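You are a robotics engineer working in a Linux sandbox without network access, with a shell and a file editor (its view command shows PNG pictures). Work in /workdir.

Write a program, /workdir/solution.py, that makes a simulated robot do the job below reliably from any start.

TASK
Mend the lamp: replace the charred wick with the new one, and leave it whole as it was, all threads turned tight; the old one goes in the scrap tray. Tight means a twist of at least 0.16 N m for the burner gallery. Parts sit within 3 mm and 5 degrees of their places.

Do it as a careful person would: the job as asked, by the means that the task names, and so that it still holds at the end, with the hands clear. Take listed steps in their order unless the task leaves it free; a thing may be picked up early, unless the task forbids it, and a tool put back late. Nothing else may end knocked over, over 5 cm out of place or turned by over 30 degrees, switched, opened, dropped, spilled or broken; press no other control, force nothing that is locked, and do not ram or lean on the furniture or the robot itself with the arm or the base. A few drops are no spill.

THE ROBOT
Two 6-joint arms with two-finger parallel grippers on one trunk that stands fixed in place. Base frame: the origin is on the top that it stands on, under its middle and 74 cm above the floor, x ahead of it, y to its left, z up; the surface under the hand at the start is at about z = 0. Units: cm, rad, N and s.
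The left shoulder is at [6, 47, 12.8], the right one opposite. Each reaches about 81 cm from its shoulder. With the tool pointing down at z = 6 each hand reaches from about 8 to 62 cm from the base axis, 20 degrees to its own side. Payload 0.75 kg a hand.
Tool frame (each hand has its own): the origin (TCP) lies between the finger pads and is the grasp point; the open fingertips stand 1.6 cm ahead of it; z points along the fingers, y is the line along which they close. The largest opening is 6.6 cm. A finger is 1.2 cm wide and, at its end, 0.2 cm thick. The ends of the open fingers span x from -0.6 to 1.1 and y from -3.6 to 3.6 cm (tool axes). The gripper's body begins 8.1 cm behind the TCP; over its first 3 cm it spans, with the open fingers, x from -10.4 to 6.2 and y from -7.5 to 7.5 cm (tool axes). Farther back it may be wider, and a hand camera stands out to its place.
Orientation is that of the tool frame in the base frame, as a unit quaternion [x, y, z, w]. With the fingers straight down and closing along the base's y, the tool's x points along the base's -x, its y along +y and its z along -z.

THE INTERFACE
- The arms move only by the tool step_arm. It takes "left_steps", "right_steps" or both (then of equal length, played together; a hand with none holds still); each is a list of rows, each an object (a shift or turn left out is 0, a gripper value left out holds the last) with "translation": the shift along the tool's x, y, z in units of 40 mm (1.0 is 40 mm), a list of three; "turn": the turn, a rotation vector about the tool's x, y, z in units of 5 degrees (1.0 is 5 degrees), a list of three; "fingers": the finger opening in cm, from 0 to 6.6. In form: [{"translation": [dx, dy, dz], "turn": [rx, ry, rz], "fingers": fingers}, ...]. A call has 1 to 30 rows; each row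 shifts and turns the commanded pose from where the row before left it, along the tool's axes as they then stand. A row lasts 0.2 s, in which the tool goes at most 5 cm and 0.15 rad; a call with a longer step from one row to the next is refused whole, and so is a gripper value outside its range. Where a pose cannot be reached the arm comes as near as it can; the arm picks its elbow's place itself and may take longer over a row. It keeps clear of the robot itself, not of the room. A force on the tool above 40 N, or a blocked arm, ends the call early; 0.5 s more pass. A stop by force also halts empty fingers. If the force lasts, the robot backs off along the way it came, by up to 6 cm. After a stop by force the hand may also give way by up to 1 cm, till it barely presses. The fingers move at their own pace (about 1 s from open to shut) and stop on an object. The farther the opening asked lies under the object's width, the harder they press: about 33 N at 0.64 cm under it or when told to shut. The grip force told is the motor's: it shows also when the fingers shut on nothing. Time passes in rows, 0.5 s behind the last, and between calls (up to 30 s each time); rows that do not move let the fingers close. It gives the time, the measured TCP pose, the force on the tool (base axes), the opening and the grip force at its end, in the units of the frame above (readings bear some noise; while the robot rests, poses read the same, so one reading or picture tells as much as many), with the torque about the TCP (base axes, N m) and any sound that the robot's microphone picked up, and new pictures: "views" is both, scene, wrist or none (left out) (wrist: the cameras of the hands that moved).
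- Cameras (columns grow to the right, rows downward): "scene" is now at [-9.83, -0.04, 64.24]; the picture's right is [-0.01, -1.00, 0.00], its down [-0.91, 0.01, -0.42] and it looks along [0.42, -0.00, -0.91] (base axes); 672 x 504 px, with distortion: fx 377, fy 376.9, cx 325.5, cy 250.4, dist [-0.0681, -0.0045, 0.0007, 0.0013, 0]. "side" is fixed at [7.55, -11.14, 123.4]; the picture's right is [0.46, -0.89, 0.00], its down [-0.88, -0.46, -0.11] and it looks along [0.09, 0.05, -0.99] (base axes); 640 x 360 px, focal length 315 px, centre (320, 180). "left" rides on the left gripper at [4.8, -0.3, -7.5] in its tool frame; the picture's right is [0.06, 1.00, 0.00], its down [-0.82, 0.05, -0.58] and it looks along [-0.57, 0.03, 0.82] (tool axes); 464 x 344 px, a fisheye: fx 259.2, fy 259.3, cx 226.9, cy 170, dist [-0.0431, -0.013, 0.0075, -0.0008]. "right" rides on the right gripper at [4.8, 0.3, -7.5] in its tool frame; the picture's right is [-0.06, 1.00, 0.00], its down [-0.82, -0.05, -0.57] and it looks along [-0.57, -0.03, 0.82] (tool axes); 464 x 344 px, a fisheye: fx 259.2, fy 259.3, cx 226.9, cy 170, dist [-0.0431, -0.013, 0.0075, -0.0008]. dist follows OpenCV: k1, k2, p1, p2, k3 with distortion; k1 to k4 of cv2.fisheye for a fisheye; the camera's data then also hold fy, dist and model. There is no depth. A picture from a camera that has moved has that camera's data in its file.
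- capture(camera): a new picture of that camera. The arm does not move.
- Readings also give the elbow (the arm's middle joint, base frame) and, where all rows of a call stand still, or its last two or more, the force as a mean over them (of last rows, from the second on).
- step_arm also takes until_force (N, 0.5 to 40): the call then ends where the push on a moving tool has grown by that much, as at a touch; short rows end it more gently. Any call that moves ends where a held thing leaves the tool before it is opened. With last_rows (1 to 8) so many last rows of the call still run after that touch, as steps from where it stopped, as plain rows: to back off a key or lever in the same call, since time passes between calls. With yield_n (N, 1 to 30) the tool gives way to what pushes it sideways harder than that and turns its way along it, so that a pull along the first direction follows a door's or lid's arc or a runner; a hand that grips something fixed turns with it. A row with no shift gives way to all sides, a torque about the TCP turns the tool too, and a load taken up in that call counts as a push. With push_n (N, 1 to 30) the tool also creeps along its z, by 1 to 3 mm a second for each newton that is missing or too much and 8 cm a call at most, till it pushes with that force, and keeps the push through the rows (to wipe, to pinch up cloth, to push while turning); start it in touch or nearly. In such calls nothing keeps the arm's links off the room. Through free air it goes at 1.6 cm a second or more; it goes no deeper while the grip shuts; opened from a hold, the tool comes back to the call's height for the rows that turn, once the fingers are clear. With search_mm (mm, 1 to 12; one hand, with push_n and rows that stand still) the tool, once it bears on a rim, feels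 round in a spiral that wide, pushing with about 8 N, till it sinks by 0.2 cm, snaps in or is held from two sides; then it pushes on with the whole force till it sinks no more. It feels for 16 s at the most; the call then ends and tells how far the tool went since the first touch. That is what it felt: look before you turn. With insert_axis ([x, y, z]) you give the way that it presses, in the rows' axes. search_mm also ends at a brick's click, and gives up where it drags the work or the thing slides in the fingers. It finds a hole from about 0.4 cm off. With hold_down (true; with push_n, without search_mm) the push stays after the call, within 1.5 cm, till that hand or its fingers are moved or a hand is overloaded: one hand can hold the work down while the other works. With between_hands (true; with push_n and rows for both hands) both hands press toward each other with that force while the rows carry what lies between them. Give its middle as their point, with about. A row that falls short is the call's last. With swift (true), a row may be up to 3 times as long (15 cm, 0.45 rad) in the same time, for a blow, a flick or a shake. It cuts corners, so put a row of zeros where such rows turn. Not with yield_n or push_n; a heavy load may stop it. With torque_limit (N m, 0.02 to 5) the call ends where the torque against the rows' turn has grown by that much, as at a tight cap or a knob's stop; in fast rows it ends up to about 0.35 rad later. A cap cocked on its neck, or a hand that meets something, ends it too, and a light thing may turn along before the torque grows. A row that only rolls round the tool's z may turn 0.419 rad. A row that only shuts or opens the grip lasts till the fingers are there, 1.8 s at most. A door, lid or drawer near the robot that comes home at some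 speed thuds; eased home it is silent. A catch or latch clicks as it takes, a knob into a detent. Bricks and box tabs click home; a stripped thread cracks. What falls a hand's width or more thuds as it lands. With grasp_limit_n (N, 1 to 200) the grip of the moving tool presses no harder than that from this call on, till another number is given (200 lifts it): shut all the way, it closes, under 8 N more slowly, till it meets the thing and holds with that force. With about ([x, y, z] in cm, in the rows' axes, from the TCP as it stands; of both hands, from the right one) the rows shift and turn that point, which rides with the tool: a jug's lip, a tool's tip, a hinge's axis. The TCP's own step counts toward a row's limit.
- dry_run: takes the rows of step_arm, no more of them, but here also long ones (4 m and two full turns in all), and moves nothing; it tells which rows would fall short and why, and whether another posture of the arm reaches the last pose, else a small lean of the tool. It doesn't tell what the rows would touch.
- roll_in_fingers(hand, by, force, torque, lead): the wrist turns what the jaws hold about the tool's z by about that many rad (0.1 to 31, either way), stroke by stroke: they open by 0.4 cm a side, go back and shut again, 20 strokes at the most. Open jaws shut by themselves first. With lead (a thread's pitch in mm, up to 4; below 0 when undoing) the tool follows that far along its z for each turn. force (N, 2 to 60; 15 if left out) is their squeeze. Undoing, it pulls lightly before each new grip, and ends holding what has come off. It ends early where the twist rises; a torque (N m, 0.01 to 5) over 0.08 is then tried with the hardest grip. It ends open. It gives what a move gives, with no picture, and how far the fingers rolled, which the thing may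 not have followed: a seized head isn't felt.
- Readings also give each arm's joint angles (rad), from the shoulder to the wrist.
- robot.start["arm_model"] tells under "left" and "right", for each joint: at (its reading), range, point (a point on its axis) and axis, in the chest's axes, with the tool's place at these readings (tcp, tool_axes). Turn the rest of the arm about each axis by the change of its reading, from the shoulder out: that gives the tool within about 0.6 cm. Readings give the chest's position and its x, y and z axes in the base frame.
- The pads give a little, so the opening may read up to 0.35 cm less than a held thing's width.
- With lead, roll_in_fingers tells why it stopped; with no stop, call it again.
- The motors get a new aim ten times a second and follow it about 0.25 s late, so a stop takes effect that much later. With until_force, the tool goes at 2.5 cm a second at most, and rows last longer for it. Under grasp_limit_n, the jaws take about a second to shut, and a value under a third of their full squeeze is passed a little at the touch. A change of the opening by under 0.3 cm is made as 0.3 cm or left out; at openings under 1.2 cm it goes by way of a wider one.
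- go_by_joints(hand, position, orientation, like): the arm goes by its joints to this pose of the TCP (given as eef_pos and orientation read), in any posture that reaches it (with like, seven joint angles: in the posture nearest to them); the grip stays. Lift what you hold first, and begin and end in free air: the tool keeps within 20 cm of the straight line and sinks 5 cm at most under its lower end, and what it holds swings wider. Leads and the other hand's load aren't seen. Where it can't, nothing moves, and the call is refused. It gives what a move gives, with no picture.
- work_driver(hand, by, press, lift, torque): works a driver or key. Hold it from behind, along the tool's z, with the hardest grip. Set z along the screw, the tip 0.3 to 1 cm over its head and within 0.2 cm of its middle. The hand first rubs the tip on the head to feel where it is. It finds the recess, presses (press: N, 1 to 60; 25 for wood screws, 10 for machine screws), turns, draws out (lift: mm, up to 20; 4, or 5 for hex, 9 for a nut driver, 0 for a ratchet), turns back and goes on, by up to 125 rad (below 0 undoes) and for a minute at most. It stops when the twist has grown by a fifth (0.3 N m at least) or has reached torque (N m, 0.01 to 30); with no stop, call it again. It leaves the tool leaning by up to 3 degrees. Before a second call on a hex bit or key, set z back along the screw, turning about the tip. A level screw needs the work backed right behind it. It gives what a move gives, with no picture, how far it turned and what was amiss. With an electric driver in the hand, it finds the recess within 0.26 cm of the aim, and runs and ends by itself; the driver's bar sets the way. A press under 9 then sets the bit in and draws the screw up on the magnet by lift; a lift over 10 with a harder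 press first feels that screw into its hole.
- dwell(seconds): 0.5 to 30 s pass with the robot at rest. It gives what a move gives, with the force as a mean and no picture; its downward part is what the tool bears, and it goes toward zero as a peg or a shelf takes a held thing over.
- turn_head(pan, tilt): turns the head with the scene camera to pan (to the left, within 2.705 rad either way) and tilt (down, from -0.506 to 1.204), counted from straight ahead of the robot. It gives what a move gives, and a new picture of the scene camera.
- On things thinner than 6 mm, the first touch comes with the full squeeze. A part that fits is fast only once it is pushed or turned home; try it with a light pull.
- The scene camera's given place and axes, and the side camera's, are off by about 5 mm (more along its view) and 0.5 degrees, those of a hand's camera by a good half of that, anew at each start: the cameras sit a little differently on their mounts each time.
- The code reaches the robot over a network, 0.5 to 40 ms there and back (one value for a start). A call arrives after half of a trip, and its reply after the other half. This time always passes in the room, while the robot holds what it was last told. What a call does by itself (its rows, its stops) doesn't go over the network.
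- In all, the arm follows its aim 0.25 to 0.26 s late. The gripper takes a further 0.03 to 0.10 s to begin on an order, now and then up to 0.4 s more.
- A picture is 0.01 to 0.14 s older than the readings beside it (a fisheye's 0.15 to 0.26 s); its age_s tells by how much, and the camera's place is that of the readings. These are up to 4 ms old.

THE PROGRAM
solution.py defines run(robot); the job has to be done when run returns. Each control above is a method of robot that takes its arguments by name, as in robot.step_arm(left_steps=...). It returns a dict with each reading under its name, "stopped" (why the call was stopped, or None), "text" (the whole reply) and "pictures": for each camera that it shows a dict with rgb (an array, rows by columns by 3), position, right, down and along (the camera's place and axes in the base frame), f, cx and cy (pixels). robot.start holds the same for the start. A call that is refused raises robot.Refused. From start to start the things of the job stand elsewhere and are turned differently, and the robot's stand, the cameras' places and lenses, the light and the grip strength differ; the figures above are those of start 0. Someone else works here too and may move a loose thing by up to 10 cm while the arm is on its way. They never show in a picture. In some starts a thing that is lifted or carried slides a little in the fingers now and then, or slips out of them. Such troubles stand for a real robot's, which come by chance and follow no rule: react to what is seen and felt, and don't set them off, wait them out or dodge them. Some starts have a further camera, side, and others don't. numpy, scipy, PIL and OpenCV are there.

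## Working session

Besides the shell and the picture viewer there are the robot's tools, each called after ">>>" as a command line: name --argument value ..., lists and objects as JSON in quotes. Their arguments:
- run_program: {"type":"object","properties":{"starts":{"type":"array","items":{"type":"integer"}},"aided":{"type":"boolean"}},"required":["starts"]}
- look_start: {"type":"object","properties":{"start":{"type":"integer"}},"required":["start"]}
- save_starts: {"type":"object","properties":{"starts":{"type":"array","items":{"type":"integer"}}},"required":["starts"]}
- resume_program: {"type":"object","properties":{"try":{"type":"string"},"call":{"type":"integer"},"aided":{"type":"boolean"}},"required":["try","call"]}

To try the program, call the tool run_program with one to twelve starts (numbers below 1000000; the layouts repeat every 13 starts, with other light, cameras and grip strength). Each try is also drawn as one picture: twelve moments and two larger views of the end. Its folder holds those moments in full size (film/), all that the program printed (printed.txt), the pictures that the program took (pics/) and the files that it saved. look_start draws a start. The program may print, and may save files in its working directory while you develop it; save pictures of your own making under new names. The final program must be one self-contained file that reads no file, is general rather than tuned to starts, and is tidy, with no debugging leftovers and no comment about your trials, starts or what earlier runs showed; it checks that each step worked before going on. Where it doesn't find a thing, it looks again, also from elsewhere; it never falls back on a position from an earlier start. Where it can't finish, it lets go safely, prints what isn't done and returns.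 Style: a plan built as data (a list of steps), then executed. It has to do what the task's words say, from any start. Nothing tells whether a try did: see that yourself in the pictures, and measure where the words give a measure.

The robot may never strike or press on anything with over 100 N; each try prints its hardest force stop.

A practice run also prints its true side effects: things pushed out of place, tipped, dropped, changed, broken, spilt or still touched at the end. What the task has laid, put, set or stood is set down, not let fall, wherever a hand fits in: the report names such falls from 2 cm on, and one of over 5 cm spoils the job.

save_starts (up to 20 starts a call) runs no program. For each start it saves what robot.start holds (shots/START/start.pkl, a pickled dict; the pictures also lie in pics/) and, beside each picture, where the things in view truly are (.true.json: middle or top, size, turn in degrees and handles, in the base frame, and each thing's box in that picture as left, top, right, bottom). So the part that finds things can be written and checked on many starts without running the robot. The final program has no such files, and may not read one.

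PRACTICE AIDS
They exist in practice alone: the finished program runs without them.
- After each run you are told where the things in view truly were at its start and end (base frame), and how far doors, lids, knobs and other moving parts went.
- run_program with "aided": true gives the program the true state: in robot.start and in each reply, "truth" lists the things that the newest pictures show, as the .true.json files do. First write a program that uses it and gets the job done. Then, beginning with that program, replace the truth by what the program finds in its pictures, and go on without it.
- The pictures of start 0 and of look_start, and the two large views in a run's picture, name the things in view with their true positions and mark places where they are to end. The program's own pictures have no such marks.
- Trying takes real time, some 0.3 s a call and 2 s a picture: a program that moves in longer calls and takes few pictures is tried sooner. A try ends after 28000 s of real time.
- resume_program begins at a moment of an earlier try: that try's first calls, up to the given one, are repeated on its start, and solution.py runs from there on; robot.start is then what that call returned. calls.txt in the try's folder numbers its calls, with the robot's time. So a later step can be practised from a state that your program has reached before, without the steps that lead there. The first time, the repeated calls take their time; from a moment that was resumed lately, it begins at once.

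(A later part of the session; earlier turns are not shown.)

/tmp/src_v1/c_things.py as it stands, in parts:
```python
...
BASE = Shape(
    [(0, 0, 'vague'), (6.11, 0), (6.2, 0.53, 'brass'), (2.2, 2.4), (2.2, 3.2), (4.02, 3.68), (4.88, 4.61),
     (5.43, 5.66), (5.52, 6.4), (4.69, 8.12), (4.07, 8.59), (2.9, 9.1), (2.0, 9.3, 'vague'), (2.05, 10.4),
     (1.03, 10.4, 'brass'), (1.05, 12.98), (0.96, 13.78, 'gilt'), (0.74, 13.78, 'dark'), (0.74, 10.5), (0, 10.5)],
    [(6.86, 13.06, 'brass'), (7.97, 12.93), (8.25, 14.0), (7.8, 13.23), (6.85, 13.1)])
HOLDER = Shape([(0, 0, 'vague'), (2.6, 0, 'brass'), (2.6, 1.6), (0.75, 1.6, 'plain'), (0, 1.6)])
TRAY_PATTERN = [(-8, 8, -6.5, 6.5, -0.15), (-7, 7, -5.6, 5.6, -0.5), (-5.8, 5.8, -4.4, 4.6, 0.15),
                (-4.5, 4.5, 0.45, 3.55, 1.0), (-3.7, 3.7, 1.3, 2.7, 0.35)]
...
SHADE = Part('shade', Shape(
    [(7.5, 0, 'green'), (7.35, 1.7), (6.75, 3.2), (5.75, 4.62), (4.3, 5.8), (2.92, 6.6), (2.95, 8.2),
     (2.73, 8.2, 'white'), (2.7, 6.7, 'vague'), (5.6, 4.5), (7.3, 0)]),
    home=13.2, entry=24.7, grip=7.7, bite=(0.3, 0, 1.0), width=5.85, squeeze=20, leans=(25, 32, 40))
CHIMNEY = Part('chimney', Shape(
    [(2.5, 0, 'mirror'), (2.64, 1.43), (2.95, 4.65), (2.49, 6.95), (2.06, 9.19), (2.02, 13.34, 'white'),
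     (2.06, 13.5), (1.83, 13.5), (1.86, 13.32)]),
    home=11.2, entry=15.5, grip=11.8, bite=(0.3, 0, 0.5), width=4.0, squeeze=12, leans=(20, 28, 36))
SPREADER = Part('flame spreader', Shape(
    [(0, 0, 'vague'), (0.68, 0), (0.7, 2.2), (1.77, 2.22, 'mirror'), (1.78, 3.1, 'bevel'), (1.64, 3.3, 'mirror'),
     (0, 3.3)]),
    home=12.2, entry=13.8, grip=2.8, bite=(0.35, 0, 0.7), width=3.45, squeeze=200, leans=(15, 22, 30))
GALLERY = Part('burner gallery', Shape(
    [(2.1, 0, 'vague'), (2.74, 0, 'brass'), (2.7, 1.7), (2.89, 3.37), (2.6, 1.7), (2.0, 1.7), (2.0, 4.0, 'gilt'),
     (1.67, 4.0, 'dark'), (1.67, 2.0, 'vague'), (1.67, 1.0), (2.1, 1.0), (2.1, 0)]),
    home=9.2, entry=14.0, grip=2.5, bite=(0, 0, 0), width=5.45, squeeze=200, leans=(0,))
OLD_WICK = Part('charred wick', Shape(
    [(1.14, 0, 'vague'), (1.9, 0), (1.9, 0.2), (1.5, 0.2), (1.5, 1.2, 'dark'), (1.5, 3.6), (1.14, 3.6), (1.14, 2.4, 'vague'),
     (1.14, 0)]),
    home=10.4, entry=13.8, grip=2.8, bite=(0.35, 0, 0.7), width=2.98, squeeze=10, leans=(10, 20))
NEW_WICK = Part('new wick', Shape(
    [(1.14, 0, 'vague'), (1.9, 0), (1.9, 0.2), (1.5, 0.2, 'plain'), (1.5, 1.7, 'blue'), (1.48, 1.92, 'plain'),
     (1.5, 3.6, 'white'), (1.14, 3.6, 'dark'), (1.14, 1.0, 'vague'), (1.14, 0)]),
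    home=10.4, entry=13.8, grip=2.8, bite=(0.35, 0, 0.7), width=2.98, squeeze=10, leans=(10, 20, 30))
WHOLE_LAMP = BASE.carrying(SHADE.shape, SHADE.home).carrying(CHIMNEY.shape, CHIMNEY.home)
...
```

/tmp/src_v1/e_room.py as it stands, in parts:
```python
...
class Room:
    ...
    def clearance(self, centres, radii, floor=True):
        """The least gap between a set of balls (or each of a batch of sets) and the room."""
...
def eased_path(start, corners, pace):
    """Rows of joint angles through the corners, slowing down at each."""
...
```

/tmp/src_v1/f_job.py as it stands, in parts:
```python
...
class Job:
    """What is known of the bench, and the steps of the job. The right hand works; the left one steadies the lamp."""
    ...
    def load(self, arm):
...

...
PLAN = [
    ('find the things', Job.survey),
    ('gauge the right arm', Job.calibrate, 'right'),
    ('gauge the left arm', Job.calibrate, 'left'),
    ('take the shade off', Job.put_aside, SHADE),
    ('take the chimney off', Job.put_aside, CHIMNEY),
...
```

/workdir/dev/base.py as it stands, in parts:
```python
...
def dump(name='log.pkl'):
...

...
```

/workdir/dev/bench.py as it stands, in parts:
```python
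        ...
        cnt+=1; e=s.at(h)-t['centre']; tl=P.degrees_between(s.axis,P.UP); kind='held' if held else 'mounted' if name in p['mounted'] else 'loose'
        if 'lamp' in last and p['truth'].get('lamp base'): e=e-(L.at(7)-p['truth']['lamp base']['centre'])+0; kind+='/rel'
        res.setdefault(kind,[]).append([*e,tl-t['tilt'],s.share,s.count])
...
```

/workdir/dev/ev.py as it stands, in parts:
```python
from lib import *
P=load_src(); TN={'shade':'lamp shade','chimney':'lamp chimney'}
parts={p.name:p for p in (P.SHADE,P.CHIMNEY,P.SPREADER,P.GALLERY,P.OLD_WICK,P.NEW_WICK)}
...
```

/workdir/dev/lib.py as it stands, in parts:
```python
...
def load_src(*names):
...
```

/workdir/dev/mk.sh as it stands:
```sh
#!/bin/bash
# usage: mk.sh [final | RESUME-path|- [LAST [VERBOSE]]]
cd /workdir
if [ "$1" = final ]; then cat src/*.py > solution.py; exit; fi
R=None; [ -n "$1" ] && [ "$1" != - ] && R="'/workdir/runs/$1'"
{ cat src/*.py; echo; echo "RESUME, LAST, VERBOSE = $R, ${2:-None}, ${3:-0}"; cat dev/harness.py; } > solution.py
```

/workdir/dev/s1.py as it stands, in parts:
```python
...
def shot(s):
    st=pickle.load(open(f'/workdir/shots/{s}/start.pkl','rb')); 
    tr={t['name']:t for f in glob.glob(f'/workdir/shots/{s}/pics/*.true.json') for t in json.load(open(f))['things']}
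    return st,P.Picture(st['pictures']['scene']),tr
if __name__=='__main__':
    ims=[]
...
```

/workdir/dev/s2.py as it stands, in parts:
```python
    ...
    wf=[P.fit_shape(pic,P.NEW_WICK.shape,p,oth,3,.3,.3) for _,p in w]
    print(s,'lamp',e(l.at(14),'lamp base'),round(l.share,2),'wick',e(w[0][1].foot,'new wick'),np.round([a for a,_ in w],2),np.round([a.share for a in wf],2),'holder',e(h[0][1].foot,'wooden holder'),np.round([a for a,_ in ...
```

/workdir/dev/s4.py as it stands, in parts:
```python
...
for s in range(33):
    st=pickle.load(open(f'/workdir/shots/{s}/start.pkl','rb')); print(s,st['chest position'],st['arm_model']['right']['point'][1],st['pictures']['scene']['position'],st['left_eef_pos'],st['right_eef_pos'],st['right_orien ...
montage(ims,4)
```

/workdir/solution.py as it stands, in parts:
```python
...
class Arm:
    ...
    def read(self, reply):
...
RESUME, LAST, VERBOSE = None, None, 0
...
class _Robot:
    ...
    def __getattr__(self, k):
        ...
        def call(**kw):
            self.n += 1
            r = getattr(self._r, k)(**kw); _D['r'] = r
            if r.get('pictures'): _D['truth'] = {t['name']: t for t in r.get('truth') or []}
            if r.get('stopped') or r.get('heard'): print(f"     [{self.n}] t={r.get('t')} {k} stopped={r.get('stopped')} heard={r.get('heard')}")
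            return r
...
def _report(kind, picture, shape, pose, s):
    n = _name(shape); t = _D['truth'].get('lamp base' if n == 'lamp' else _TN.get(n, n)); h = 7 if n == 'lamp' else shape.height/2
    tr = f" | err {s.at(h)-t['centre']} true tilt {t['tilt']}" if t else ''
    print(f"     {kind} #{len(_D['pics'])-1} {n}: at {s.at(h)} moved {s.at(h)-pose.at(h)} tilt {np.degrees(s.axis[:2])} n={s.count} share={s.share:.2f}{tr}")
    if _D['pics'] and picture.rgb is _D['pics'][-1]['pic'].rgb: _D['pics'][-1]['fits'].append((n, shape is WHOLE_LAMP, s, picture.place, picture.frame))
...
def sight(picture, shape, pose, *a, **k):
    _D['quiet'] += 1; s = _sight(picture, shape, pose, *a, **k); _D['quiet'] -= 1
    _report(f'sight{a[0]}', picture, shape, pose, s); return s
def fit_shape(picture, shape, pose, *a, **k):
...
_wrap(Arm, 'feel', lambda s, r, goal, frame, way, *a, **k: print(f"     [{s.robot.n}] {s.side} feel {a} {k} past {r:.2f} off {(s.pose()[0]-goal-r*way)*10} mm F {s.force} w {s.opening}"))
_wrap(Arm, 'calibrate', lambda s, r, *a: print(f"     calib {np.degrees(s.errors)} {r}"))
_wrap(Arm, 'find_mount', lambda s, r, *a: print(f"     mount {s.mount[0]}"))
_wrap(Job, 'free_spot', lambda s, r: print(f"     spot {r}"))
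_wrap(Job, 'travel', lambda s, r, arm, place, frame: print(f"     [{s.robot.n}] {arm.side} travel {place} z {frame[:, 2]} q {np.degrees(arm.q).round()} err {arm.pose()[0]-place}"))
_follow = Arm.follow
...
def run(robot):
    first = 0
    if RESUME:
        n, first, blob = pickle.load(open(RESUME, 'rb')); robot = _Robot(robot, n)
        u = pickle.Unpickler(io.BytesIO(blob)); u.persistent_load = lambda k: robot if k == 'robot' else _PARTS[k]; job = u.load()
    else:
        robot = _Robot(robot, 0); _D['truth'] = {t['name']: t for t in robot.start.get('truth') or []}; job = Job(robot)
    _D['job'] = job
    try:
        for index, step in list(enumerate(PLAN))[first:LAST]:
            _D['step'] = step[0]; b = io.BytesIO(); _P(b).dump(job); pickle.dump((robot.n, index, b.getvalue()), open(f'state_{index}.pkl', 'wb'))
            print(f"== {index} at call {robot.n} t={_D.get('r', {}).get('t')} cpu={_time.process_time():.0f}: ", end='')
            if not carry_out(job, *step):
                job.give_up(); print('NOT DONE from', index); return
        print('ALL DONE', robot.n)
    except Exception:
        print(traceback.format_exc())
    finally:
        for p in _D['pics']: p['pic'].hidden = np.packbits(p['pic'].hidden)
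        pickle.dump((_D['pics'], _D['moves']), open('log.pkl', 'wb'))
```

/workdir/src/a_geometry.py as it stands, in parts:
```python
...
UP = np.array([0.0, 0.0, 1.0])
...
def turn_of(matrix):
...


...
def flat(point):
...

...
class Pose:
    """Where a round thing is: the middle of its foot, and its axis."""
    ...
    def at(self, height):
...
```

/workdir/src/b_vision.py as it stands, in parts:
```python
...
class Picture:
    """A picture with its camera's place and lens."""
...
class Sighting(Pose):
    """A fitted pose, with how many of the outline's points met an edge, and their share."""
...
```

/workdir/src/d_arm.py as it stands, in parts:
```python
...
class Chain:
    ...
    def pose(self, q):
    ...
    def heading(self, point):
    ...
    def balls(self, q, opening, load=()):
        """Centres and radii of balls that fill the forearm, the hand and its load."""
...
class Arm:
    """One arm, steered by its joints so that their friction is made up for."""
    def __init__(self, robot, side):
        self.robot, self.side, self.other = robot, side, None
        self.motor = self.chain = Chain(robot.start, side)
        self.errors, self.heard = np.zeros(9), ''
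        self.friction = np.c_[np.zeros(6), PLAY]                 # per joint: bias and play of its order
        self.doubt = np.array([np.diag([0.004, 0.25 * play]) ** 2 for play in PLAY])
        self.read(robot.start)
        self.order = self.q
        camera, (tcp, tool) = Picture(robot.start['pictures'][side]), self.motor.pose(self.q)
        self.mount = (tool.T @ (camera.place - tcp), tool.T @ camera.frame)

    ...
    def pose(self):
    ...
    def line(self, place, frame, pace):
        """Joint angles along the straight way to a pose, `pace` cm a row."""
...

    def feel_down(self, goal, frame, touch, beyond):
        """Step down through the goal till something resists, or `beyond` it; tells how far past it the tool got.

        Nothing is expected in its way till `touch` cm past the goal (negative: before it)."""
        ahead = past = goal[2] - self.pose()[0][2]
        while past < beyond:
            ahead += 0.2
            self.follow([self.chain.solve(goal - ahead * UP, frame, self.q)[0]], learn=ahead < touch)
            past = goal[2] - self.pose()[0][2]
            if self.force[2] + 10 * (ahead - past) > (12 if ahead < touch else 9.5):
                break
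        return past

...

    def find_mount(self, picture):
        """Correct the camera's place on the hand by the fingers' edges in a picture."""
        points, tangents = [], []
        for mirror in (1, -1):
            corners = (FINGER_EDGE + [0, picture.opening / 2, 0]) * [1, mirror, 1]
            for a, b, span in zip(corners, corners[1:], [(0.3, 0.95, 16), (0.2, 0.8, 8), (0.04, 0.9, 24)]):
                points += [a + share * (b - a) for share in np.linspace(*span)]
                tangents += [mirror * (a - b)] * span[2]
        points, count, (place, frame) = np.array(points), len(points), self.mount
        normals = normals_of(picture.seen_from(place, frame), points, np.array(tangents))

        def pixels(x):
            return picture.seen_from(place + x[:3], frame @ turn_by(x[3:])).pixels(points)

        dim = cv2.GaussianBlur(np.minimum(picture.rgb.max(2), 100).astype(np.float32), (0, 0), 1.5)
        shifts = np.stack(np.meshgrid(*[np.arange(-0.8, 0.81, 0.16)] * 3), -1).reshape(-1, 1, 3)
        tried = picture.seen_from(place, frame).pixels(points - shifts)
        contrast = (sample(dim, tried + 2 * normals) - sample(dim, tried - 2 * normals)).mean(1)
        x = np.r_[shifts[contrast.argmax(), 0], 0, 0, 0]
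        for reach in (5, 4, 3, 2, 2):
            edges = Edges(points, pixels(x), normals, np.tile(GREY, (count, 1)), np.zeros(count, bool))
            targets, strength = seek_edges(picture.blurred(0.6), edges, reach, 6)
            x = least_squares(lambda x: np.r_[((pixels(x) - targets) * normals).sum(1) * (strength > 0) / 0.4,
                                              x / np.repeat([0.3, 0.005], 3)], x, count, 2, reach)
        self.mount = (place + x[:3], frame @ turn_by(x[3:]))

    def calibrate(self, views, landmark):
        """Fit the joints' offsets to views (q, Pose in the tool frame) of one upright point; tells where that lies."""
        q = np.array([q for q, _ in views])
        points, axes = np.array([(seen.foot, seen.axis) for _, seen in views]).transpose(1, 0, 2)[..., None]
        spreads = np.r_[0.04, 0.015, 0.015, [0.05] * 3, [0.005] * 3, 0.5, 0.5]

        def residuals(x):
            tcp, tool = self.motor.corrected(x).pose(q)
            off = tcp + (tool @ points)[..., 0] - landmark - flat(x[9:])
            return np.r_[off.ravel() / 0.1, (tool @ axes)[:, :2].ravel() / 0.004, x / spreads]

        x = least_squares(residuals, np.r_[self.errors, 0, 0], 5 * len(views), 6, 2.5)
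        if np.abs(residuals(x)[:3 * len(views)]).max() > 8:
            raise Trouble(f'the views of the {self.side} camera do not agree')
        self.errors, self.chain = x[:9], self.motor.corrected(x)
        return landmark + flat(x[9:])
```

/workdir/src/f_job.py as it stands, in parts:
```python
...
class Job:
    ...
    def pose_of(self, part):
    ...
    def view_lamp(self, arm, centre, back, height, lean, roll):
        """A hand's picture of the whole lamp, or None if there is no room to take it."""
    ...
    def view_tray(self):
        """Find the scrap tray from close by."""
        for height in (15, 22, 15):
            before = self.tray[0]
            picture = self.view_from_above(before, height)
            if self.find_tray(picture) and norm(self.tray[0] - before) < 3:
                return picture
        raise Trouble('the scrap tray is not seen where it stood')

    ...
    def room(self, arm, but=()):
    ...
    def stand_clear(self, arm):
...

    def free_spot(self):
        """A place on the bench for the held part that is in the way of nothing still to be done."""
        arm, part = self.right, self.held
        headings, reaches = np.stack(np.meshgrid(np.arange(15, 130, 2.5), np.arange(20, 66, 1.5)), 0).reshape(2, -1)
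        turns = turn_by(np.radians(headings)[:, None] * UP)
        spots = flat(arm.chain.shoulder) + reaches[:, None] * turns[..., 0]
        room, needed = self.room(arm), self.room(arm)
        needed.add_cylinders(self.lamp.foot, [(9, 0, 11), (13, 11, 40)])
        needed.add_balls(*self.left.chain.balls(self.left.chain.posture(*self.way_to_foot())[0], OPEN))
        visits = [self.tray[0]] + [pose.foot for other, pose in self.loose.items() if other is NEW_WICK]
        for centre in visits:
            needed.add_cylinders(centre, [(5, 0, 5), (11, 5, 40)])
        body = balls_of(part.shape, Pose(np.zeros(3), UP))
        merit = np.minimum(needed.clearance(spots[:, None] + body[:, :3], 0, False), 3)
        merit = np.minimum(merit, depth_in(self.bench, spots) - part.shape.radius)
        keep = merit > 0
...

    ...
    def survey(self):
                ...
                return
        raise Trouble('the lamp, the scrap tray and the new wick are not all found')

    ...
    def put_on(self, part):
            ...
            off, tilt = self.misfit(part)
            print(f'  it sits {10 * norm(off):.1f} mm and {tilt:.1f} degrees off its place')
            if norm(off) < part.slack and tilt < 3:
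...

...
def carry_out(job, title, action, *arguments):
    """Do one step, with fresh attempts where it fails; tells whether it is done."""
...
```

```bash
cd /workdir && cat > dev/harness.py <<'EOF'


# ======================= dev harness (not part of the final program) =======================
import pickle, sys, types, io, traceback, builtins, time as _time
np.set_printoptions(precision=2, suppress=True, linewidth=220)
_m = types.ModuleType('prog'); sys.modules['prog'] = _m
for _k, _c in list(globals().items()):
    if isinstance(_c, type) and _c.__module__ == __name__:
        _c.__module__ = 'prog'; setattr(_m, _k, _c)
_PARTS = {p.name: p for p in (SHADE, CHIMNEY, SPREADER, GALLERY, OLD_WICK, NEW_WICK)}
_TN = {'shade': 'lamp shade', 'chimney': 'lamp chimney'}
_D = dict(pics=[], moves=[], step='', truth={}, quiet=0, text=[], index=0, short=[], wide=[])
def _say(text): _D['text'].append(text)
def print(*a):
    text = ' '.join(map(str, a)); _say('>> ' + text)
    if text.startswith('  '):
        text = text.strip().replace('it sits ', '').replace(' degrees off its place', 'deg').replace(' mm and ', 'mm/')
        _D['short'].append(f"[{_D['index']}] {text}")
class _Robot:
    def __init__(self, robot, n): self._r, self.n, self.start, self.Refused = robot, n, robot.start, robot.Refused
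    def __getattr__(self, k):
        if k.startswith('_'): raise AttributeError(k)
        def call(**kw):
            self.n += 1
            r = getattr(self._r, k)(**kw); _D['r'] = r
            if r.get('pictures'): _D['truth'] = {t['name']: t for t in r.get('truth') or []}
            if r.get('stopped') or r.get('heard'): _say(f"     [{self.n}] t={r.get('t')} {k} stopped={r.get('stopped')} heard={r.get('heard')}")
            return r
        return call
def _name(shape):
    return 'lamp' if shape in (BASE, WHOLE_LAMP) else 'holder' if shape is HOLDER else next((p.name for p in _PARTS.values() if p.shape is shape), '?')
def _report(kind, picture, shape, pose, s):
    n = _name(shape); t = _D['truth'].get('lamp base' if n == 'lamp' else _TN.get(n, n)); h = 7 if n == 'lamp' else shape.height/2
    tr = f" | err {s.at(h)-t['centre']} true tilt {t['tilt']}" if t and 'centre' in t else ''
    _say(f"     {kind} #{len(_D['pics'])-1} {n}: at {s.at(h)} moved {s.at(h)-pose.at(h)} tilt {np.degrees(s.axis[:2])} n={s.count} share={s.share:.2f}{tr}")
    if _D['pics'] and picture.rgb is _D['pics'][-1]['pic'].rgb: _D['pics'][-1]['fits'].append((n, shape is WHOLE_LAMP, s, picture.place, picture.frame))
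_sight, _fit = sight, fit_shape
def sight(picture, shape, guesses, *a, **k):
    _D['quiet'] += 1; s = _sight(picture, shape, guesses, *a, **k); _D['quiet'] -= 1
    _report(f'sight{a[0]}', picture, shape, guesses[0], s); return s
def fit_shape(picture, shape, pose, *a, **k):
    s = _fit(picture, shape, pose, *a, **k)
    if not _D['quiet']: _report('fit', picture, shape, pose, s)
    return s
_pattern = find_pattern
def find_pattern(*a):
    r = _pattern(*a); t = _D['truth'].get('scrap tray') if a[1] is TRAY_PATTERN else None
    _say(f"     pattern {'tray' if a[1] is TRAY_PATTERN else 'leaflet'} {float(r[0]):.2f} {r[1]} {r[2]}" + (f" | err {(r[1]-t['centre'])[:2]} yaw {t.get('yaw')}" if t else '')); return r
def _wrap(cls, name, after):
    f = getattr(cls, name)
    def g(self, *a, **k):
        r = f(self, *a, **k); after(self, r, *a, **k); return r
    setattr(cls, name, g)
def _keep(pic, side, tool=None, mount=None):
    job = _D['job']
    _D['pics'].append(dict(pic=copy.copy(pic), side=side, step=_D['step'], truth=_D['truth'], fits=[], tool=tool, mount=mount, call=job.robot.n,
                           held=job.held and job.held.name, mounted=[p.name for p in job.mounted]))
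_wrap(Arm, 'look', lambda s, pic: _keep(pic, s.side, s.pose(), s.mount))
_overviews = Job.overviews
def _overviews_logged(self):
    for pic in _overviews(self):
        _keep(pic, 'wide'); yield pic
Job.overviews = _overviews_logged
_wrap(Arm, 'move', lambda s, r, place, *a, **k: VERBOSE and _say(f"     [{s.robot.n}] {s.side} move {place} err {(s.pose()[0]-place)*10} mm F {s.force}"))
_wrap(Arm, 'jaws', lambda s, r, *a: _say(f"     [{s.robot.n}] {s.side} jaws {a} -> {s.opening} F {s.force}"))
_wrap(Arm, 'feel_down', lambda s, r, goal, frame, *a: _say(f"     [{s.robot.n}] {s.side} feel {a} past {r:.2f} off {(s.pose()[0]-goal+r*UP)*10} mm F {s.force} w {s.opening}"))
_wrap(Arm, 'press', lambda s, r, place, frame, force: _say(f"     [{s.robot.n}] {s.side} press {force[2]:.1f} at {s.pose()[0]} off {(s.pose()[0]-place)*10} mm turn {np.degrees(turn_of(s.pose()[1] @ frame.T))} F {s.force} w {s.opening}"))
_wrap(Arm, 'calibrate', lambda s, r, *a: _say(f"     calib {np.degrees(s.errors)} {r}"))
_wrap(Arm, 'find_mount', lambda s, r, *a: _say(f"     mount {s.mount[0]}"))
_wrap(Job, 'free_spot', lambda s, r: _say(f"     spot {r}"))
_wrap(Job, 'travel', lambda s, r, arm, place, frame: _say(f"     [{s.robot.n}] {arm.side} travel {place} z {frame[:, 2]} q {np.degrees(arm.q).round()} err {arm.pose()[0]-place}"))
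_follow = Arm.follow
def _follow_logged(self, path, learn=True):
    q0, fr = self.q, self.friction.copy(); _follow(self, path, learn)
    _D['moves'].append(dict(side=self.side, step=_D['step'], q0=q0, aim=path[-1], n=len(path), q=self.q, order=self.order, fr=fr, F=self.force, T=self.torque, learn=learn, call=self.robot.n, held=bool(_D['job'].held), t=_D['r']['t'], w=self.opening))
Arm.follow = _follow_logged
class _P(pickle.Pickler):
    def persistent_id(self, o): return o.name if isinstance(o, Part) else 'robot' if isinstance(o, _Robot) else None
def run(robot):
    first = 0
    if RESUME:
        n, first, blob = pickle.load(open(RESUME, 'rb')); robot = _Robot(robot, n)
        u = pickle.Unpickler(io.BytesIO(blob)); u.persistent_load = lambda k: robot if k == 'robot' else _PARTS[k]; job = u.load()
    else:
        robot = _Robot(robot, 0); _D['truth'] = {t['name']: t for t in robot.start.get('truth') or []}; job = Job(robot)
    _D['job'] = job; end = 'ALL DONE'
    try:
        for index, step in list(enumerate(PLAN))[first:LAST]:
            _D['step'], _D['index'] = step[0], index; b = io.BytesIO(); _P(b).dump(job); pickle.dump((robot.n, index, b.getvalue()), open(f'state_{index}.pkl', 'wb'))
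            _say(f"== {index} at call {robot.n} t={_D.get('r', {}).get('t')} cpu={_time.process_time():.0f}")
            if not carry_out(job, *step):
                end = f'NOT DONE from {index}'; _D['index'] = 'G'
                for last_step in GIVING_UP: carry_out(job, *last_step)
                break
    except Exception:
        end = traceback.format_exc(); _say(end)
    finally:
        builtins.print(' | '.join(_D['short'])); builtins.print(end, robot.n, 'calls', _D.get('r', {}).get('t'), 's, cpu', round(_time.process_time()))
        open('detail.txt', 'w').write('\n'.join(_D['text']) + '\n')
        for p in _D['pics']: p['pic'].hidden = np.packbits(p['pic'].hidden)
        pickle.dump((_D['pics'], _D['moves']), open('log.pkl', 'wb'))
EOF
cat > dev/mock.py <<'EOF'
"""kinematic dry run of the plan on saved starts"""
from lib import *
import os, time, traceback
P=load_src(); UP=P.UP; norm=np.linalg.norm
def shot(s):
    st=pickle.load(open(f'/workdir/shots/{s}/start.pkl','rb'))
    return st,{t['name']:t for f in glob.glob(f'/workdir/shots/{s}/pics/*.true.json') for t in json.load(open(f))['things']}
class Robot:
    class Refused(Exception): pass
    def __init__(self,st): self.start=st
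_scan=P.Job.scan
def scanned(s,job,st,tr,fresh=False):
    f=f'/workdir/shots/{s}/scan2.pkl'
    if fresh or not os.path.exists(f):
        _scan(job,P.Picture(st['pictures']['scene']))
        w=job.loose.get(P.NEW_WICK)
        pickle.dump((job.lamp and job.lamp.foot,job.bench,job.leaflet,job.tray,job.holder and job.holder.foot,w and w.foot),open(f,'wb'))
    lamp,job.bench,job.leaflet,job.tray,h,w=pickle.load(open(f,'rb'))
    job.lamp=None if lamp is None else P.Pose(lamp,UP); job.holder=None if h is None else P.Pose(h,UP)
    if w is not None: job.loose[P.NEW_WICK]=P.Pose(w,UP)
S=dict(rows=0,log=[])
def follow(self,path,learn=True):
    S['rows']+=len(path)+4.5; self.q=self.order=path[-1].copy(); self.force=np.array([0,0,20.]); self.torque=np.array([0,0,.15+(S['job'].unwound<0)*.4])
def jaws(self,o,squeeze=200):
    self.opening=o if o else (S['part'].width if self.side=='right' else 0); S['rows']+=12
def feel(self,goal,frame,touch,beyond):
    self.follow(self.line(goal,frame,.2)); return 0.
def press(self,place,frame,force): self.heard='x'
P.Arm.follow=follow; P.Arm.jaws=jaws; P.Arm.look=lambda s:'pic'; P.Arm.feel_down=feel; P.Arm.press=press
P.Job.see_lamp=lambda s,a,p:s.lamp
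P.Job.see_part=lambda s,part,*a,**k:P.Sighting(*list(vars(s.pose_of(part)).values())[:2],100,1.)
P.fit_shape=lambda pic,sh,pose,*a,f=P.fit_shape,**k:P.Sighting(pose.foot,pose.axis,100,1.) if pic=='pic' else f(pic,sh,pose,*a,**k)
P.Job.scan=lambda s,p:None; P.Job.overviews=lambda s:iter(['pic'])
_ft=P.Job.find_tray; P.Job.find_tray=lambda s,p:True if p=='pic' else _ft(s,p)
P.print=lambda *a:None
_grip=P.Job.grip
def grip(s,part,*a): S['part']=part; _grip(s,part,*a)
P.Job.grip=grip
_route=P.plan_route
def route(arm,goal,room,load):
    t=time.time(); S['last']=(arm,goal,room,load); r=_route(arm,goal,room,load)
    path=np.array(P.eased_path(arm.q,r,1.0)); g=room.clearance(*arm.chain.balls(path,arm.opening,load))
    S['log'].append(f"{arm.side[0]}{len(r)}:{g.min():.1f}"+(f"/{time.time()-t:.0f}s" if time.time()-t>2 else '')); return r
P.plan_route=route
_spot=P.Job.free_spot
def spot(s):
    r=_spot(s); S['log'].append(f'spot({r[0]:.0f},{r[1]:.0f})'); return r
P.Job.free_spot=spot
_way=P.Job.way_to
def way(s,part,pose):
    f=_way(s,part,pose); S['log'].append(f"way(l{np.degrees(np.arccos(-f[2,2])):.0f},s{(np.degrees(np.arctan2(-f[0,1],f[1,1]))-s.right.chain.heading(pose.foot)):.0f})"); return f
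P.Job.way_to=way
def play(s,verbose=True,fresh=False,change=None):
    st,tr=shot(s); job=P.Job(Robot(st)); scanned(s,job,st,tr,fresh); S['job']=job; S['rows']=0
    e=lambda a,n:None if a is None else (a[:2]-np.array(tr[n]['centre'][:2])).round(1) if n in tr else a[:2]
    w=job.loose.get(P.NEW_WICK)
    print('START',s,'lamp',job.lamp and job.lamp.foot[:2],e(job.lamp and job.lamp.foot,'lamp base'),'wick',e(w and w.foot,'new wick'),'tray',e(job.tray and job.tray[0],'scrap tray'),'holder',e(job.holder and job.holder.foot,'wooden holder'),'leaflet',job.leaflet)
    if w is None: job.loose[P.NEW_WICK]=P.Pose(P.flat(tr['new wick']['centre']),UP)
    if job.tray is None: job.tray=[P.flat(tr['scrap tray']['centre']),tr['scrap tray']['yaw']]
    for index,(title,action,*args) in enumerate(P.PLAN):
        S['log']=[]
        if change: change(job,index)
        try:
            if action is P.Job.survey:
                for a in (job.left,job.right): job.stand_clear(a)
            elif action is P.Job.calibrate:
                a=getattr(job,args[0]); n=sum(job.view_lamp(a,job.lamp.at(18),*v) is not None for v in P.LAMP_VIEWS)
                S['log'].append(f'views={n}'); job.stand_clear(a)
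            else: action(job,*args)
        except P.Trouble as t:
            print('  FAIL',title,t,' '.join(S['log'])); return False
        if verbose: print('  ',title[:28].ljust(28),' '.join(S['log']))
    print('   ok',int(S['rows']*.2),'s'); return True
if __name__=='__main__':
    for s in sys.argv[2:]: play(int(s),'v' in sys.argv[1],'f' in sys.argv[1])
EOF
cd dev && time python mock.py v 0 2>&1 | tail -30
```

```text
START 0 lamp [17.03 -1.  ] [-0.8  0.2] wick [-0.5  0.1] tray [-0.5 -0.1] holder [14.12 20.18] leaflet [array([ 28.7, -37.7,   0. ]), -102]
   find the things              l1:20.4 r1:9.4
   gauge the right arm          r1:10.4 r1:6.9 r1:5.7 r1:6.0 r1:5.3 views=5 r1:5.3
   gauge the left arm           l1:11.7 l1:6.9 l1:5.7 l1:6.0 l1:5.3 views=5 l1:5.3
   take the shade off           way(l25,s0) r2:1.2 spot(40,-3) r3:3.5
   take the chimney off         way(l20,s0) r3:2.8 spot(22,-36) r2:1.8
   hold the lamp's foot         l2:3.1
   pull the flame spreader out  way(l15,s0) r1:2.8 spot(26,-16) r3:1.3
   unscrew the burner gallery   r3:1.9 r1:2.1 r1:2.2 r1:2.4
   put the burner gallery aside spot(-4,-30) r2:1.5
   put the charred wick in the  way(l10,s0) r2:2.8 r1:1.3 r1:1.7 r1:4.8
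   fit the new wick             way(l10,s40) r1:4.4 r3:1.6
   put the burner gallery on    way(l0,s0) r2:2.8 r2:1.8
   screw the burner gallery tig r1:2.5 r1:2.3 r1:2.2 r1:2.0
   press the flame spreader in  way(l15,s0) r3:1.9 r3:1.6
   let go of the lamp's foot    l2:2.5
   put the chimney on           way(l20,s0) r1:2.8 r2:2.1
   put the shade on             way(l25,s0) r3:2.8 r3:2.5 r1:1.2
   see that the charred wick is r1:7.7
   stand clear                  r1:7.7
   ok 967 s
real	0m21.040s
user	0m19.166s
sys	0m1.342s
```

```bash
cd /workdir/dev && export OMP_NUM_THREADS=1 OPENBLAS_NUM_THREADS=1 && (python mock.py q 1 2 3 4 5 6 > /tmp/m1.txt 2>&1 & python mock.py q 7 8 9 10 11 12 > /tmp/m2.txt 2>&1; wait; cat /tmp/m1.txt /tmp/m2.txt | cut -c1-220); cd .. && dev/mk.sh - None 1 && python -c "import ast;ast.parse(open('solution.py').read())"
```

```text
START 1 lamp [16.42 -6.58] [-0.7  0.3] wick [-0.4  0.2] tray [-0.   0.1] holder [-4.95 21.64] leaflet [array([ 35.7, -36.3,   0. ]), -78]
   ok 950 s
START 2 lamp [18.02 -8.44] [0.  0.4] wick [0.1 0.6] tray [-0.   0.4] holder [13.63  5.79] leaflet [array([ 40.6, -39.1,   0. ]), -93]
   ok 948 s
START 3 lamp [19.72 -1.  ] [ 0.6 -0.3] wick [ 0.7 -0.3] tray [0.7 0.2] holder [ 0.5 -0.7] leaflet [array([ 30.8, -39.8,   0. ]), -87]
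   ok 974 s
START 4 lamp [17.52  0.47] [-0.2 -0.4] wick [ 0.2 -0.6] tray [ 0.4 -0.3] holder [ 0.2 -0.3] leaflet [array([ 33.6, -37. ,   0. ]), -90]
   ok 985 s
START 5 lamp [16.05  2.98] [ 0.1 -0.3] wick [ 0.2 -0.4] tray [ 0.3 -0.5] holder [ 0.4 -0.1] leaflet [array([ 30.1, -34.9,   0. ]), -102]
   ok 967 s
START 6 lamp [15.61 -2.97] [-0.6 -0.1] wick [-0.4 -0.1] tray [ 0.1 -0.2] holder [-0.1  0.3] leaflet [array([ 31.5, -41.9,   0. ]), -72]
   ok 960 s
START 7 lamp [15.6  -9.95] [-0.6 -0.4] wick [-0.3 -0.4] tray [-0.1 -0.1] holder [ 1.32 15.33] leaflet [array([ 35.7, -27.9,   0. ]), -81]
   ok 951 s
START 8 lamp [16.96  2.61] [-0.4  0.1] wick [-0.5  0.4] tray [-0.6  0.1] holder [-0.3  0.5] leaflet [array([ 30.8, -34.9,   0. ]), -96]
   ok 1007 s
START 9 lamp [18.77  0.03] [0.1 0.7] wick [0.3 0.7] tray [0.3 0.5] holder [ 1.95 12.69] leaflet [array([ 31.5, -39.8,   0. ]), -81]
   ok 981 s
START 10 lamp [14.79 -5.03] [0.4 0.5] wick [0.5 0.3] tray [0.7 0.2] holder [-8.5  12.15] leaflet [array([ 28.7, -35.6,   0. ]), -93]
   ok 964 s
START 11 lamp [ 16.47 -12.96] [0.1 0.2] wick [ 0.4 -0. ] tray [ 0.6 -0.1] holder [ 3.09 19.19] leaflet [array([ 35. , -37.7,   0. ]), -93]
   ok 949 s
START 12 lamp [18.52  0.67] [ 0.1 -0.4] wick [ 0.5 -0.4] tray [ 0.9 -0.6] holder [-2.61 25.79] leaflet [array([ 28.7, -38.4,   0. ]), -96]
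   ok 964 s
```

>>> run_program --starts '[1,7]' --aided true

```text
start 1: the program ran to its end; ended at 790 s after 404 calls; force stops 0; side effects: none; picture: runs/037_start1/film.png
truly, at the start (base frame, cm): lamp base middle [17.1, -6.9, 7.0], turned -99.0 degrees; new wick middle [-2.1, -18.0, 1.8], turned -76.0 degrees; lamp chimney middle [17.1, -6.9, 17.9], turned -99.0 degrees; lamp shade middle [17.1, -6.9, 17.3], turned -99.0 degrees; flame spreader middle [17.1, -6.9, 13.9], turned -99.0 degrees; scrap top [21.6, -27.3, 0.4], turned -114.0 degrees; leaflet middle [45.0, -33.7, 13.3], turned -78.0 degrees; scrap tray middle [21.6, -27.3, 1.1], turned -114.0 degrees
truly, at the end (base frame, cm): lamp base middle [17.0, -6.8, 7.0], turned -99.0 degrees; new wick middle [-2.1, -18.0, 1.8], turned -76.0 degrees; lamp chimney middle [29.4, 7.7, 6.8], turned -107.0 degrees; lamp shade middle [41.6, 3.0, 4.1], turned -119.0 degrees; burner gallery middle [32.7, -5.9, 2.0], turned -144.0 degrees; flame spreader middle [31.4, -39.0, 1.7], turned -156.0 degrees; charred wick middle [25.3, -41.5, 1.8], turned -160.0 degrees; scrap top [21.6, -27.3, 0.4], turned -114.0 degrees; leaflet middle [45.0, -33.7, 13.3], turned -78.0 degrees; scrap tray middle [21.6, -27.3, 1.1], turned -114.0 degrees
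[9] the scrap tray is not seen where it stood | [9] the scrap tray is not seen where it stood | [9] the scrap tray is not seen where it stood | [9] the scrap tray is not seen where it stood
NOT DONE from 9 404 calls 790.0 s, cpu 55

start 7: the program ran to its end; ended at 276 s after 131 calls; force stops 0; side effects: none; picture: runs/037_start7/film.png
truly, at the start (base frame, cm): lamp base middle [16.2, -9.6, 7.0], turned -75.0 degrees; new wick middle [-3.7, -19.5, 1.8], turned -102.0 degrees; lamp chimney middle [16.2, -9.6, 17.9], turned -75.0 degrees; lamp shade middle [16.2, -9.6, 17.3], turned -75.0 degrees; burner gallery middle [16.2, -9.6, 11.2], turned -75.0 degrees; flame spreader middle [16.2, -9.6, 13.9], turned -75.0 degrees; scrap top [12.9, -30.7, 0.4], turned -102.0 degrees; leaflet middle [47.0, -36.1, 13.3], turned -81.0 degrees; scrap tray middle [12.9, -30.7, 1.1], turned -102.0 degrees
truly, at the end (base frame, cm): lamp base middle [16.2, -9.6, 7.0], turned -75.0 degrees; new wick middle [-3.7, -19.5, 1.8], turned -102.0 degrees; lamp chimney middle [18.1, -13.4, 15.8], turned -94.0 degrees; lamp shade middle [35.0, 6.4, 4.1], turned -88.0 degrees; burner gallery middle [16.2, -9.6, 11.2], turned -75.0 degrees; flame spreader middle [16.2, -9.6, 13.9], turned -75.0 degrees; scrap top [12.9, -30.7, 0.4], turned -102.0 degrees; leaflet middle [47.0, -36.1, 13.3], turned -81.0 degrees; scrap tray middle [12.9, -30.7, 1.1], turned -102.0 degrees
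[4] the right arm was stopped: stopped in row 9 (right hand): the held thing left the tool; the commanded pose is now the measured one | [4] the hand cannot get at the chimney | [4] the hand cannot get at the chimney | [4] the hand cannot get at the chimney
NOT DONE from 4 131 calls 275.9 s, cpu 32
```

```bash
cd /workdir/runs && grep -n "" 037_start7/detail.txt | sed -n '45,140p' | cut -c1-230
```

```text
45:     sight4 #8 lamp: at [16.06 -9.59  7.  ] moved [ 0.26 -0.05 -0.  ] tilt [-0.39  0.67] n=343 share=0.90 | err [-0.14  0.01 -0.  ] true tilt 0
46:     calib [ 0.17  0.14  0.45 -0.57  0.88  2.62 -0.07  0.03 -0.03] [15.78 -9.38 18.  ]
47:     [28] left travel [14.44 -1.66 31.  ] z [ 0.04 -0.26 -0.97] q [ 80.  22.  44.   0.  98. -43.] err [ 0.02 -0.12 -0.09]
48:     sight4 #9 lamp: at [15.91 -9.5   7.07] moved [0.11 0.04 0.07] tilt [-0.05  0.58] n=340 share=0.91 | err [-0.29  0.1   0.07] true tilt 0
49:     calib [ 0.3   0.21  0.3  -0.77  1.19  2.83  0.08 -0.05 -0.03] [15.77 -9.31 18.  ]
50:     [30] left travel [14.44 -1.66 31.  ] z [ 0.04 -0.26 -0.97] q [80. 22. 45.  1. 97. 37.] err [-0.03 -0.09 -0.55]
51:     sight4 #10 lamp: at [15.84 -9.25  7.02] moved [0.04 0.29 0.02] tilt [-0.19 -0.02] n=360 share=0.95 | err [-0.36  0.35  0.02] true tilt 0
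52:     calib [ 0.31  0.21  0.32 -0.75  1.09  2.89  0.08  0.03 -0.03] [15.78 -9.33 18.  ]
53:     [33] left travel [30.01 47.01 36.  ] z [ 0.34  0.   -0.94] q [ -1. -32.  94.   1.  94.  -3.] err [-0.44 -0.15  0.79]
54:== 3 at call 33 t=112.1 cpu=17
55:>> take the shade off
56:     [35] right travel [ 15.12 -12.14  27.17] z [ 0.11  0.41 -0.91] q [ 74. -16. 102.  -0.  68.  -4.] err [ 0.11 -0.08 -0.04]
57:     fit #11 lamp: at [15.82 -9.47  6.95] moved [ 0.01  0.07 -0.05] tilt [-0.14 -0.22] n=357 share=0.95 | err [-0.38  0.13 -0.05] true tilt 0
58:     sight1.0 #11 shade: at [15.79 -9.52 17.27] moved [-0.01 -0.02  0.02] tilt [-0.02 -0.03] n=205 share=0.82 | err [-0.41  0.08 -0.03] true tilt 0
59:     [41] right move [ 15.49 -10.69  23.97] err [-0.08  0.14 -1.49] mm F [ 0.   -1.54 -4.76]
60:     [45] right move [15.75 -9.67 21.71] err [ 0.42 -0.52 -0.06] mm F [-0.06 -1.39 -0.87]
61:     [47] right jaws (0, 20) -> 5.69 F [ 0.77 -2.36  0.1 ]
62:     [48] right press 0.8 at [15.68 -9.75 21.72] off [-0.09 -0.4  -0.6 ] mm turn [-0.  0.  0.] F [-1.17 -4.2  -5.63] w 5.69
63:     [49] right press 1.5 at [15.67 -9.8  21.73] off [-0.18 -0.91 -1.09] mm turn [-0.16  0.01 -0.01] F [-0.78 -3.22 -5.48] w 5.69
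64:     [50] right press 2.2 at [15.67 -9.79 21.76] off [-0.18 -0.8  -1.39] mm turn [-0.16  0.01 -0.01] F [ 0.44  0.29 -5.01] w 5.69
65:     [51] right press 3.0 at [15.68 -9.8  21.9 ] off [-0.06 -0.9  -0.59] mm turn [-0.25  0.12 -0.07] F [ 0.53 -0.48 -6.83] w 5.69
66:     [52] right press 3.8 at [15.77 -9.7  22.  ] off [ 0.81  0.13 -0.2 ] mm turn [ 0.15 -0.17 -0.03] F [ 1.47  0.83 -5.52] w 5.69
67:     [53] right press 4.5 at [15.5  -9.64 22.14] off [-1.9   0.7   0.51] mm turn [ 0.24 -0.28  0.02] F [ 1.21  0.11 -7.07] w 5.69
68:     [54] right press 5.2 at [15.43 -9.52 22.31] off [-2.53  1.9   1.69] mm turn [0.6  0.03 0.02] F [-1.21  0.68 -6.47] w 5.69
69:     [57] right move [15.69 -9.71 24.32] err [ 0.04 -0.37 -1.35] mm F [-1.81 -0.83 -5.88]
70:     [58] right move [15.69 -9.71 26.91] err [ 0.35  0.4  -0.48] mm F [ 1.16 -1.53 -6.31]
71:     [59] right move [15.69 -9.71 29.51] err [-0.42 -0.36  0.84] mm F [-3.62 -7.21 -7.71]
72:     [60] right move [15.69 -9.71 32.1 ] err [-0.01 -0.9   1.17] mm F [-1.95 -7.8  -8.89]
73:     [61] right move [15.69 -9.71 34.7 ] err [-0.34 -0.65  0.28] mm F [-1.03 -7.83 -9.21]
74:     sight0.8 #12 shade: at [15.72 -9.54 30.32] moved [-0.05  0.04  0.04] tilt [-0.25 -0.02] n=264 share=0.96 | err [-0.28  0.06  0.02] true tilt 0
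75:     sight12.0 #13 lamp: at [15.8  -9.85  7.02] moved [-0.   -0.35  0.02] tilt [-0.01  0.08] n=80 share=0.51 | err [-0.4  -0.25  0.02] true tilt 0
76:     pattern tray 0.63 [ 12.8 -30.8   0. ] 256 | err [-0.1 -0.1] yaw -102.0
77:     sight12.0 #13 holder: at [ 1.33 15.39  0.26] moved [ 0.02  0.06 -0.54] tilt [-0.  0.] n=33 share=0.89
78:     sight12.0 #13 new wick: at [ -3.96 -19.86   1.77] moved [ 0.  0. -0.] tilt [-0. -0.] n=32 share=0.82 | err [-0.26 -0.36 -0.03] true tilt 0
79:     spot [33.95  6.67  0.  ]
80:     [65] right travel [33.85  6.47 12.01] z [ 0.19  0.37 -0.91] q [61. 36. 60.  1. 59. -5.] err [0.57 0.06 0.04]
81:     sight0.8 #14 shade: at [34.49  6.74  7.61] moved [-0.01 -0.01  0.  ] tilt [0.28 0.07] n=265 share=0.95 | err [-1.01  0.44 -0.19] true tilt 0
82:     [67] right move [33.85  6.47 10.01] err [ 0.63  0.8  -0.97] mm F [ 5.69 10.02  0.57]
83:     [78] right feel (-1.0, 2.0) past 0.20 off [0.48 1.84 0.  ] mm F [1.49 3.79 6.88] w 5.69
84:     [81] right jaws (6.6,) -> 6.59 F [-4.54 -7.89 -2.23]
85:     [83] right move [33.4   5.72 10.6 ] err [-0.15 -0.32 -2.14] mm F [ 3.61  6.52 -3.44]
86:     [84] right move [32.72  4.39 13.77] err [ 0.52 -0.56 -0.16] mm F [ 8.2  13.97  0.49]
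87:     sight2.0 #15 shade: at [34.05  6.8   3.93] moved [ 0.02 -0.11  0.03] tilt [0.17 0.24] n=228 share=1.00 | err [-0.95  0.4  -0.17] true tilt 0
88:== 4 at call 85 t=193.5 cpu=22
89:>> take the chimney off
90:     [86] right travel [ 15.31 -11.38  29.16] z [ 0.09  0.33 -0.94] q [ 75. -12.  93.  -0.  78.  -5.] err [-0.28 -0.13  0.28]
91:     fit #16 lamp: at [15.81 -9.52  7.01] moved [ 0.01 -0.02  0.06] tilt [0.16 0.36] n=202 share=1.00 | err [-0.39  0.08  0.01] true tilt 0
92:     sight1.0 #16 chimney: at [15.82 -9.54 17.92] moved [-0.01 -0.06 -0.04] tilt [0.03 0.04] n=168 share=0.99 | err [-0.38  0.06  0.02] true tilt 0
93:     [90] right move [ 15.64 -10.26  25.9 ] err [ 0.1  -0.08  0.08] mm F [1.95 4.96 3.9 ]
94:     [91] right move [15.85 -9.43 23.55] err [-0.06  0.56  0.66] mm F [-0.61  0.77  4.21]
95:     [93] right jaws (0, 12) -> 4.1 F [-0.21  0.86  4.26]
96:     [94] right press 0.8 at [15.88 -9.32 23.51] off [ 0.19  0.31 -0.3 ] mm turn [ 0.15 -0.15 -0.18] F [-0.02  3.08 -2.69] w 4.1
97:     [95] right press 1.5 at [15.88 -9.33 23.53] off [ 0.19  0.21 -0.7 ] mm turn [ 0.23 -0.1  -0.01] F [-0.54  2.38 -4.62] w 4.1
98:     [96] right press 2.2 at [15.88 -9.36 23.67] off [ 0.11 -0.08  0.1 ] mm turn [ 0.23 -0.1  -0.01] F [-0.65 -0.25 -6.42] w 4.1
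99:     [97] right press 3.0 at [15.89 -9.34 23.83] off [0.21 0.13 1.1 ] mm turn [ 0.15 -0.15 -0.19] F [-0.45 -0.05 -6.37] w 4.1
100:     [98] right press 3.8 at [15.92 -9.33 23.91] off [0.51 0.23 1.28] mm turn [ 0.43  0.23 -0.04] F [-0.76  1.29 -4.84] w 4.1
101:     [99] right press 4.5 at [15.98 -9.22 24.19] off [1.19 1.37 3.46] mm turn [0.91 0.02 0.02] F [ 1.33  1.08 -4.19] w 4.1
102:     [101] right move [15.87 -9.36 25.43] err [-0.32  0.21 -0.26] mm F [-0.16 -1.89 -4.13]
103:     [103] right move [15.87 -9.36 27.37] err [-0.05  0.53  0.06] mm F [-1.12 -8.37 -7.12]
104:     [105] right move [15.87 -9.36 29.32] err [-1.05 -0.79 -0.8 ] mm F [-1.79 -6.82 -5.31]
105:     sight0.8 #17 chimney: at [15.65 -9.63 23.64] moved [-0.02 -0.   -0.05] tilt [0.71 0.94] n=196 share=0.96 | err [-0.35  0.07 -0.06] true tilt 1
106:     sight12.0 #18 lamp: at [15.98 -9.77  6.22] moved [ 0.15 -0.29 -0.78] tilt [-0.03  0.09] n=121 share=0.72 | err [-0.22 -0.17 -0.78] true tilt 0
107:     pattern tray 0.63 [ 12.8 -30.8   0. ] 256 | err [-0.1 -0.1] yaw -102.0
108:     sight12.0 #18 holder: at [ 1.25 15.21  0.77] moved [-0.07 -0.13 -0.03] tilt [-0.  0.] n=32 share=0.86
109:     sight12.0 #18 new wick: at [ -3.96 -19.87   1.77] moved [ 0.   -0.01 -0.01] tilt [-0. -0.] n=32 share=0.82 | err [-0.26 -0.37 -0.03] true tilt 0
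110:     spot [ 29.68 -40.65   0.  ]
111:     [108] t=232.4 step_arm stopped=stopped in row 9 (right hand): the held thing left the tool; the commanded pose is now the measured one heard=None
112:>>   the right arm was stopped: stopped in row 9 (right hand): the held thing left the tool; the commanded pose is now the measured one
113:     [112] right jaws (6.6,) -> 6.59 F [-1.25 -1.57 -3.38]
114:     [116] right move [ 22.35 -15.69  34.33] err [-1.14  0.37  0.23] mm F [ 1.97  1.19 -0.36]
115:     [118] right move [ 21.83 -16.92  37.57] err [ 0.1  -0.38  0.36] mm F [2.16 1.16 4.24]
116:     sight12.0 #19 lamp: at [15.8  -9.89  6.78] moved [-0.03 -0.41 -0.22] tilt [-0.16  0.07] n=163 share=0.96 | err [-0.4  -0.29 -0.22] true tilt 0
117:     pattern tray 0.64 [ 12.8 -30.8   0. ] 256 | err [-0.1 -0.1] yaw -102.0
118:     sight12.0 #19 holder: at [ 1.32 15.34  0.43] moved [-0.    0.01 -0.37] tilt [-0.  0.] n=34 share=0.92
119:     sight12.0 #19 new wick: at [ -3.96 -19.86   1.77] moved [ 0. -0. -0.] tilt [-0. -0.] n=32 share=0.82 | err [-0.26 -0.36 -0.03] true tilt 0
120:     [121] right travel [ 23.92 -16.5   18.01] z [-0.21  0.27 -0.94] q [ 48.  -4. 106.  21.  74. -89.] err [-0.09  0.23 -0.16]
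121:     sight2.0 #20 chimney: at [ 21.9  -16.75   7.31] moved [-0.84 -1.79  0.56] tilt [ 0.99 -0.12] n=70 share=0.39 | err [ 3.8  -3.35 -8.49] true tilt 101
122:     sight12.0 #20 chimney: at [16.48 -5.44  7.3 ] moved [-6.27  9.52  0.55] tilt [1.93 2.77] n=46 share=0.63 | err [-1.62  7.96 -8.5 ] true tilt 101
123:>>   the hand cannot get at the chimney
124:     sight12.0 #21 lamp: at [16.01 -9.77  6.13] moved [ 0.17 -0.29 -0.87] tilt [-0.07  0.14] n=164 share=0.98 | err [-0.19 -0.17 -0.87] true tilt 0
125:     pattern tray 0.63 [ 12.8 -30.8   0. ] 256 | err [-0.1 -0.1] yaw -102.0
126:     sight12.0 #21 holder: at [ 1.31 15.33  0.43] moved [-0.01 -0.01 -0.37] tilt [-0.  0.] n=33 share=0.89
127:     sight12.0 #21 new wick: at [ -3.96 -19.86   1.77] moved [ 0. -0. -0.] tilt [-0. -0.] n=32 share=0.82 | err [-0.26 -0.36 -0.03] true tilt 0
128:>>   the hand cannot get at the chimney
129:     sight12.0 #22 lamp: at [15.97 -9.78  6.24] moved [ 0.14 -0.31 -0.76] tilt [-0.07  0.14] n=163 share=0.97 | err [-0.23 -0.18 -0.76] true tilt 0
130:     pattern tray 0.63 [ 12.8 -30.8   0. ] 256 | err [-0.1 -0.1] yaw -102.0
131:     sight12.0 #22 holder: at [ 1.35 15.38  0.26] moved [ 0.03  0.05 -0.54] tilt [-0.  0.] n=33 share=0.89
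132:     sight12.0 #22 new wick: at [ -3.96 -19.86   1.77] moved [ 0.  0. -0.] tilt [-0. -0.] n=32 share=0.82 | err [-0.26 -0.36 -0.03] true tilt 0
133:>>   the hand cannot get at the chimney
134:     sight12.0 #23 lamp: at [15.87 -9.84  6.57] moved [ 0.04 -0.36 -0.43] tilt [-0.11  0.07] n=165 share=0.98 | err [-0.33 -0.24 -0.43] true tilt 0
135:     pattern tray 0.63 [ 12.8 -30.8   0. ] 256 | err [-0.1 -0.1] yaw -102.0
136:     sight12.0 #23 holder: at [ 1.32 15.33  0.43] moved [ 0.   -0.   -0.37] tilt [-0.  0.] n=33 share=0.89
137:     sight12.0 #23 new wick: at [ -3.96 -19.86   1.77] moved [ 0.  0. -0.] tilt [-0. -0.] n=32 share=0.82 | err [-0.26 -0.36 -0.03] true tilt 0
138:>> put down what is in the hand
139:>> let go of the lamp's foot
140:     [129] left travel [30.01 47.01 36.  ] z [ 0.34  0.   -0.94] q [ -0. -31.  94.   1.  95.  -3.] err [-0.19 -0.24  0.26]
```

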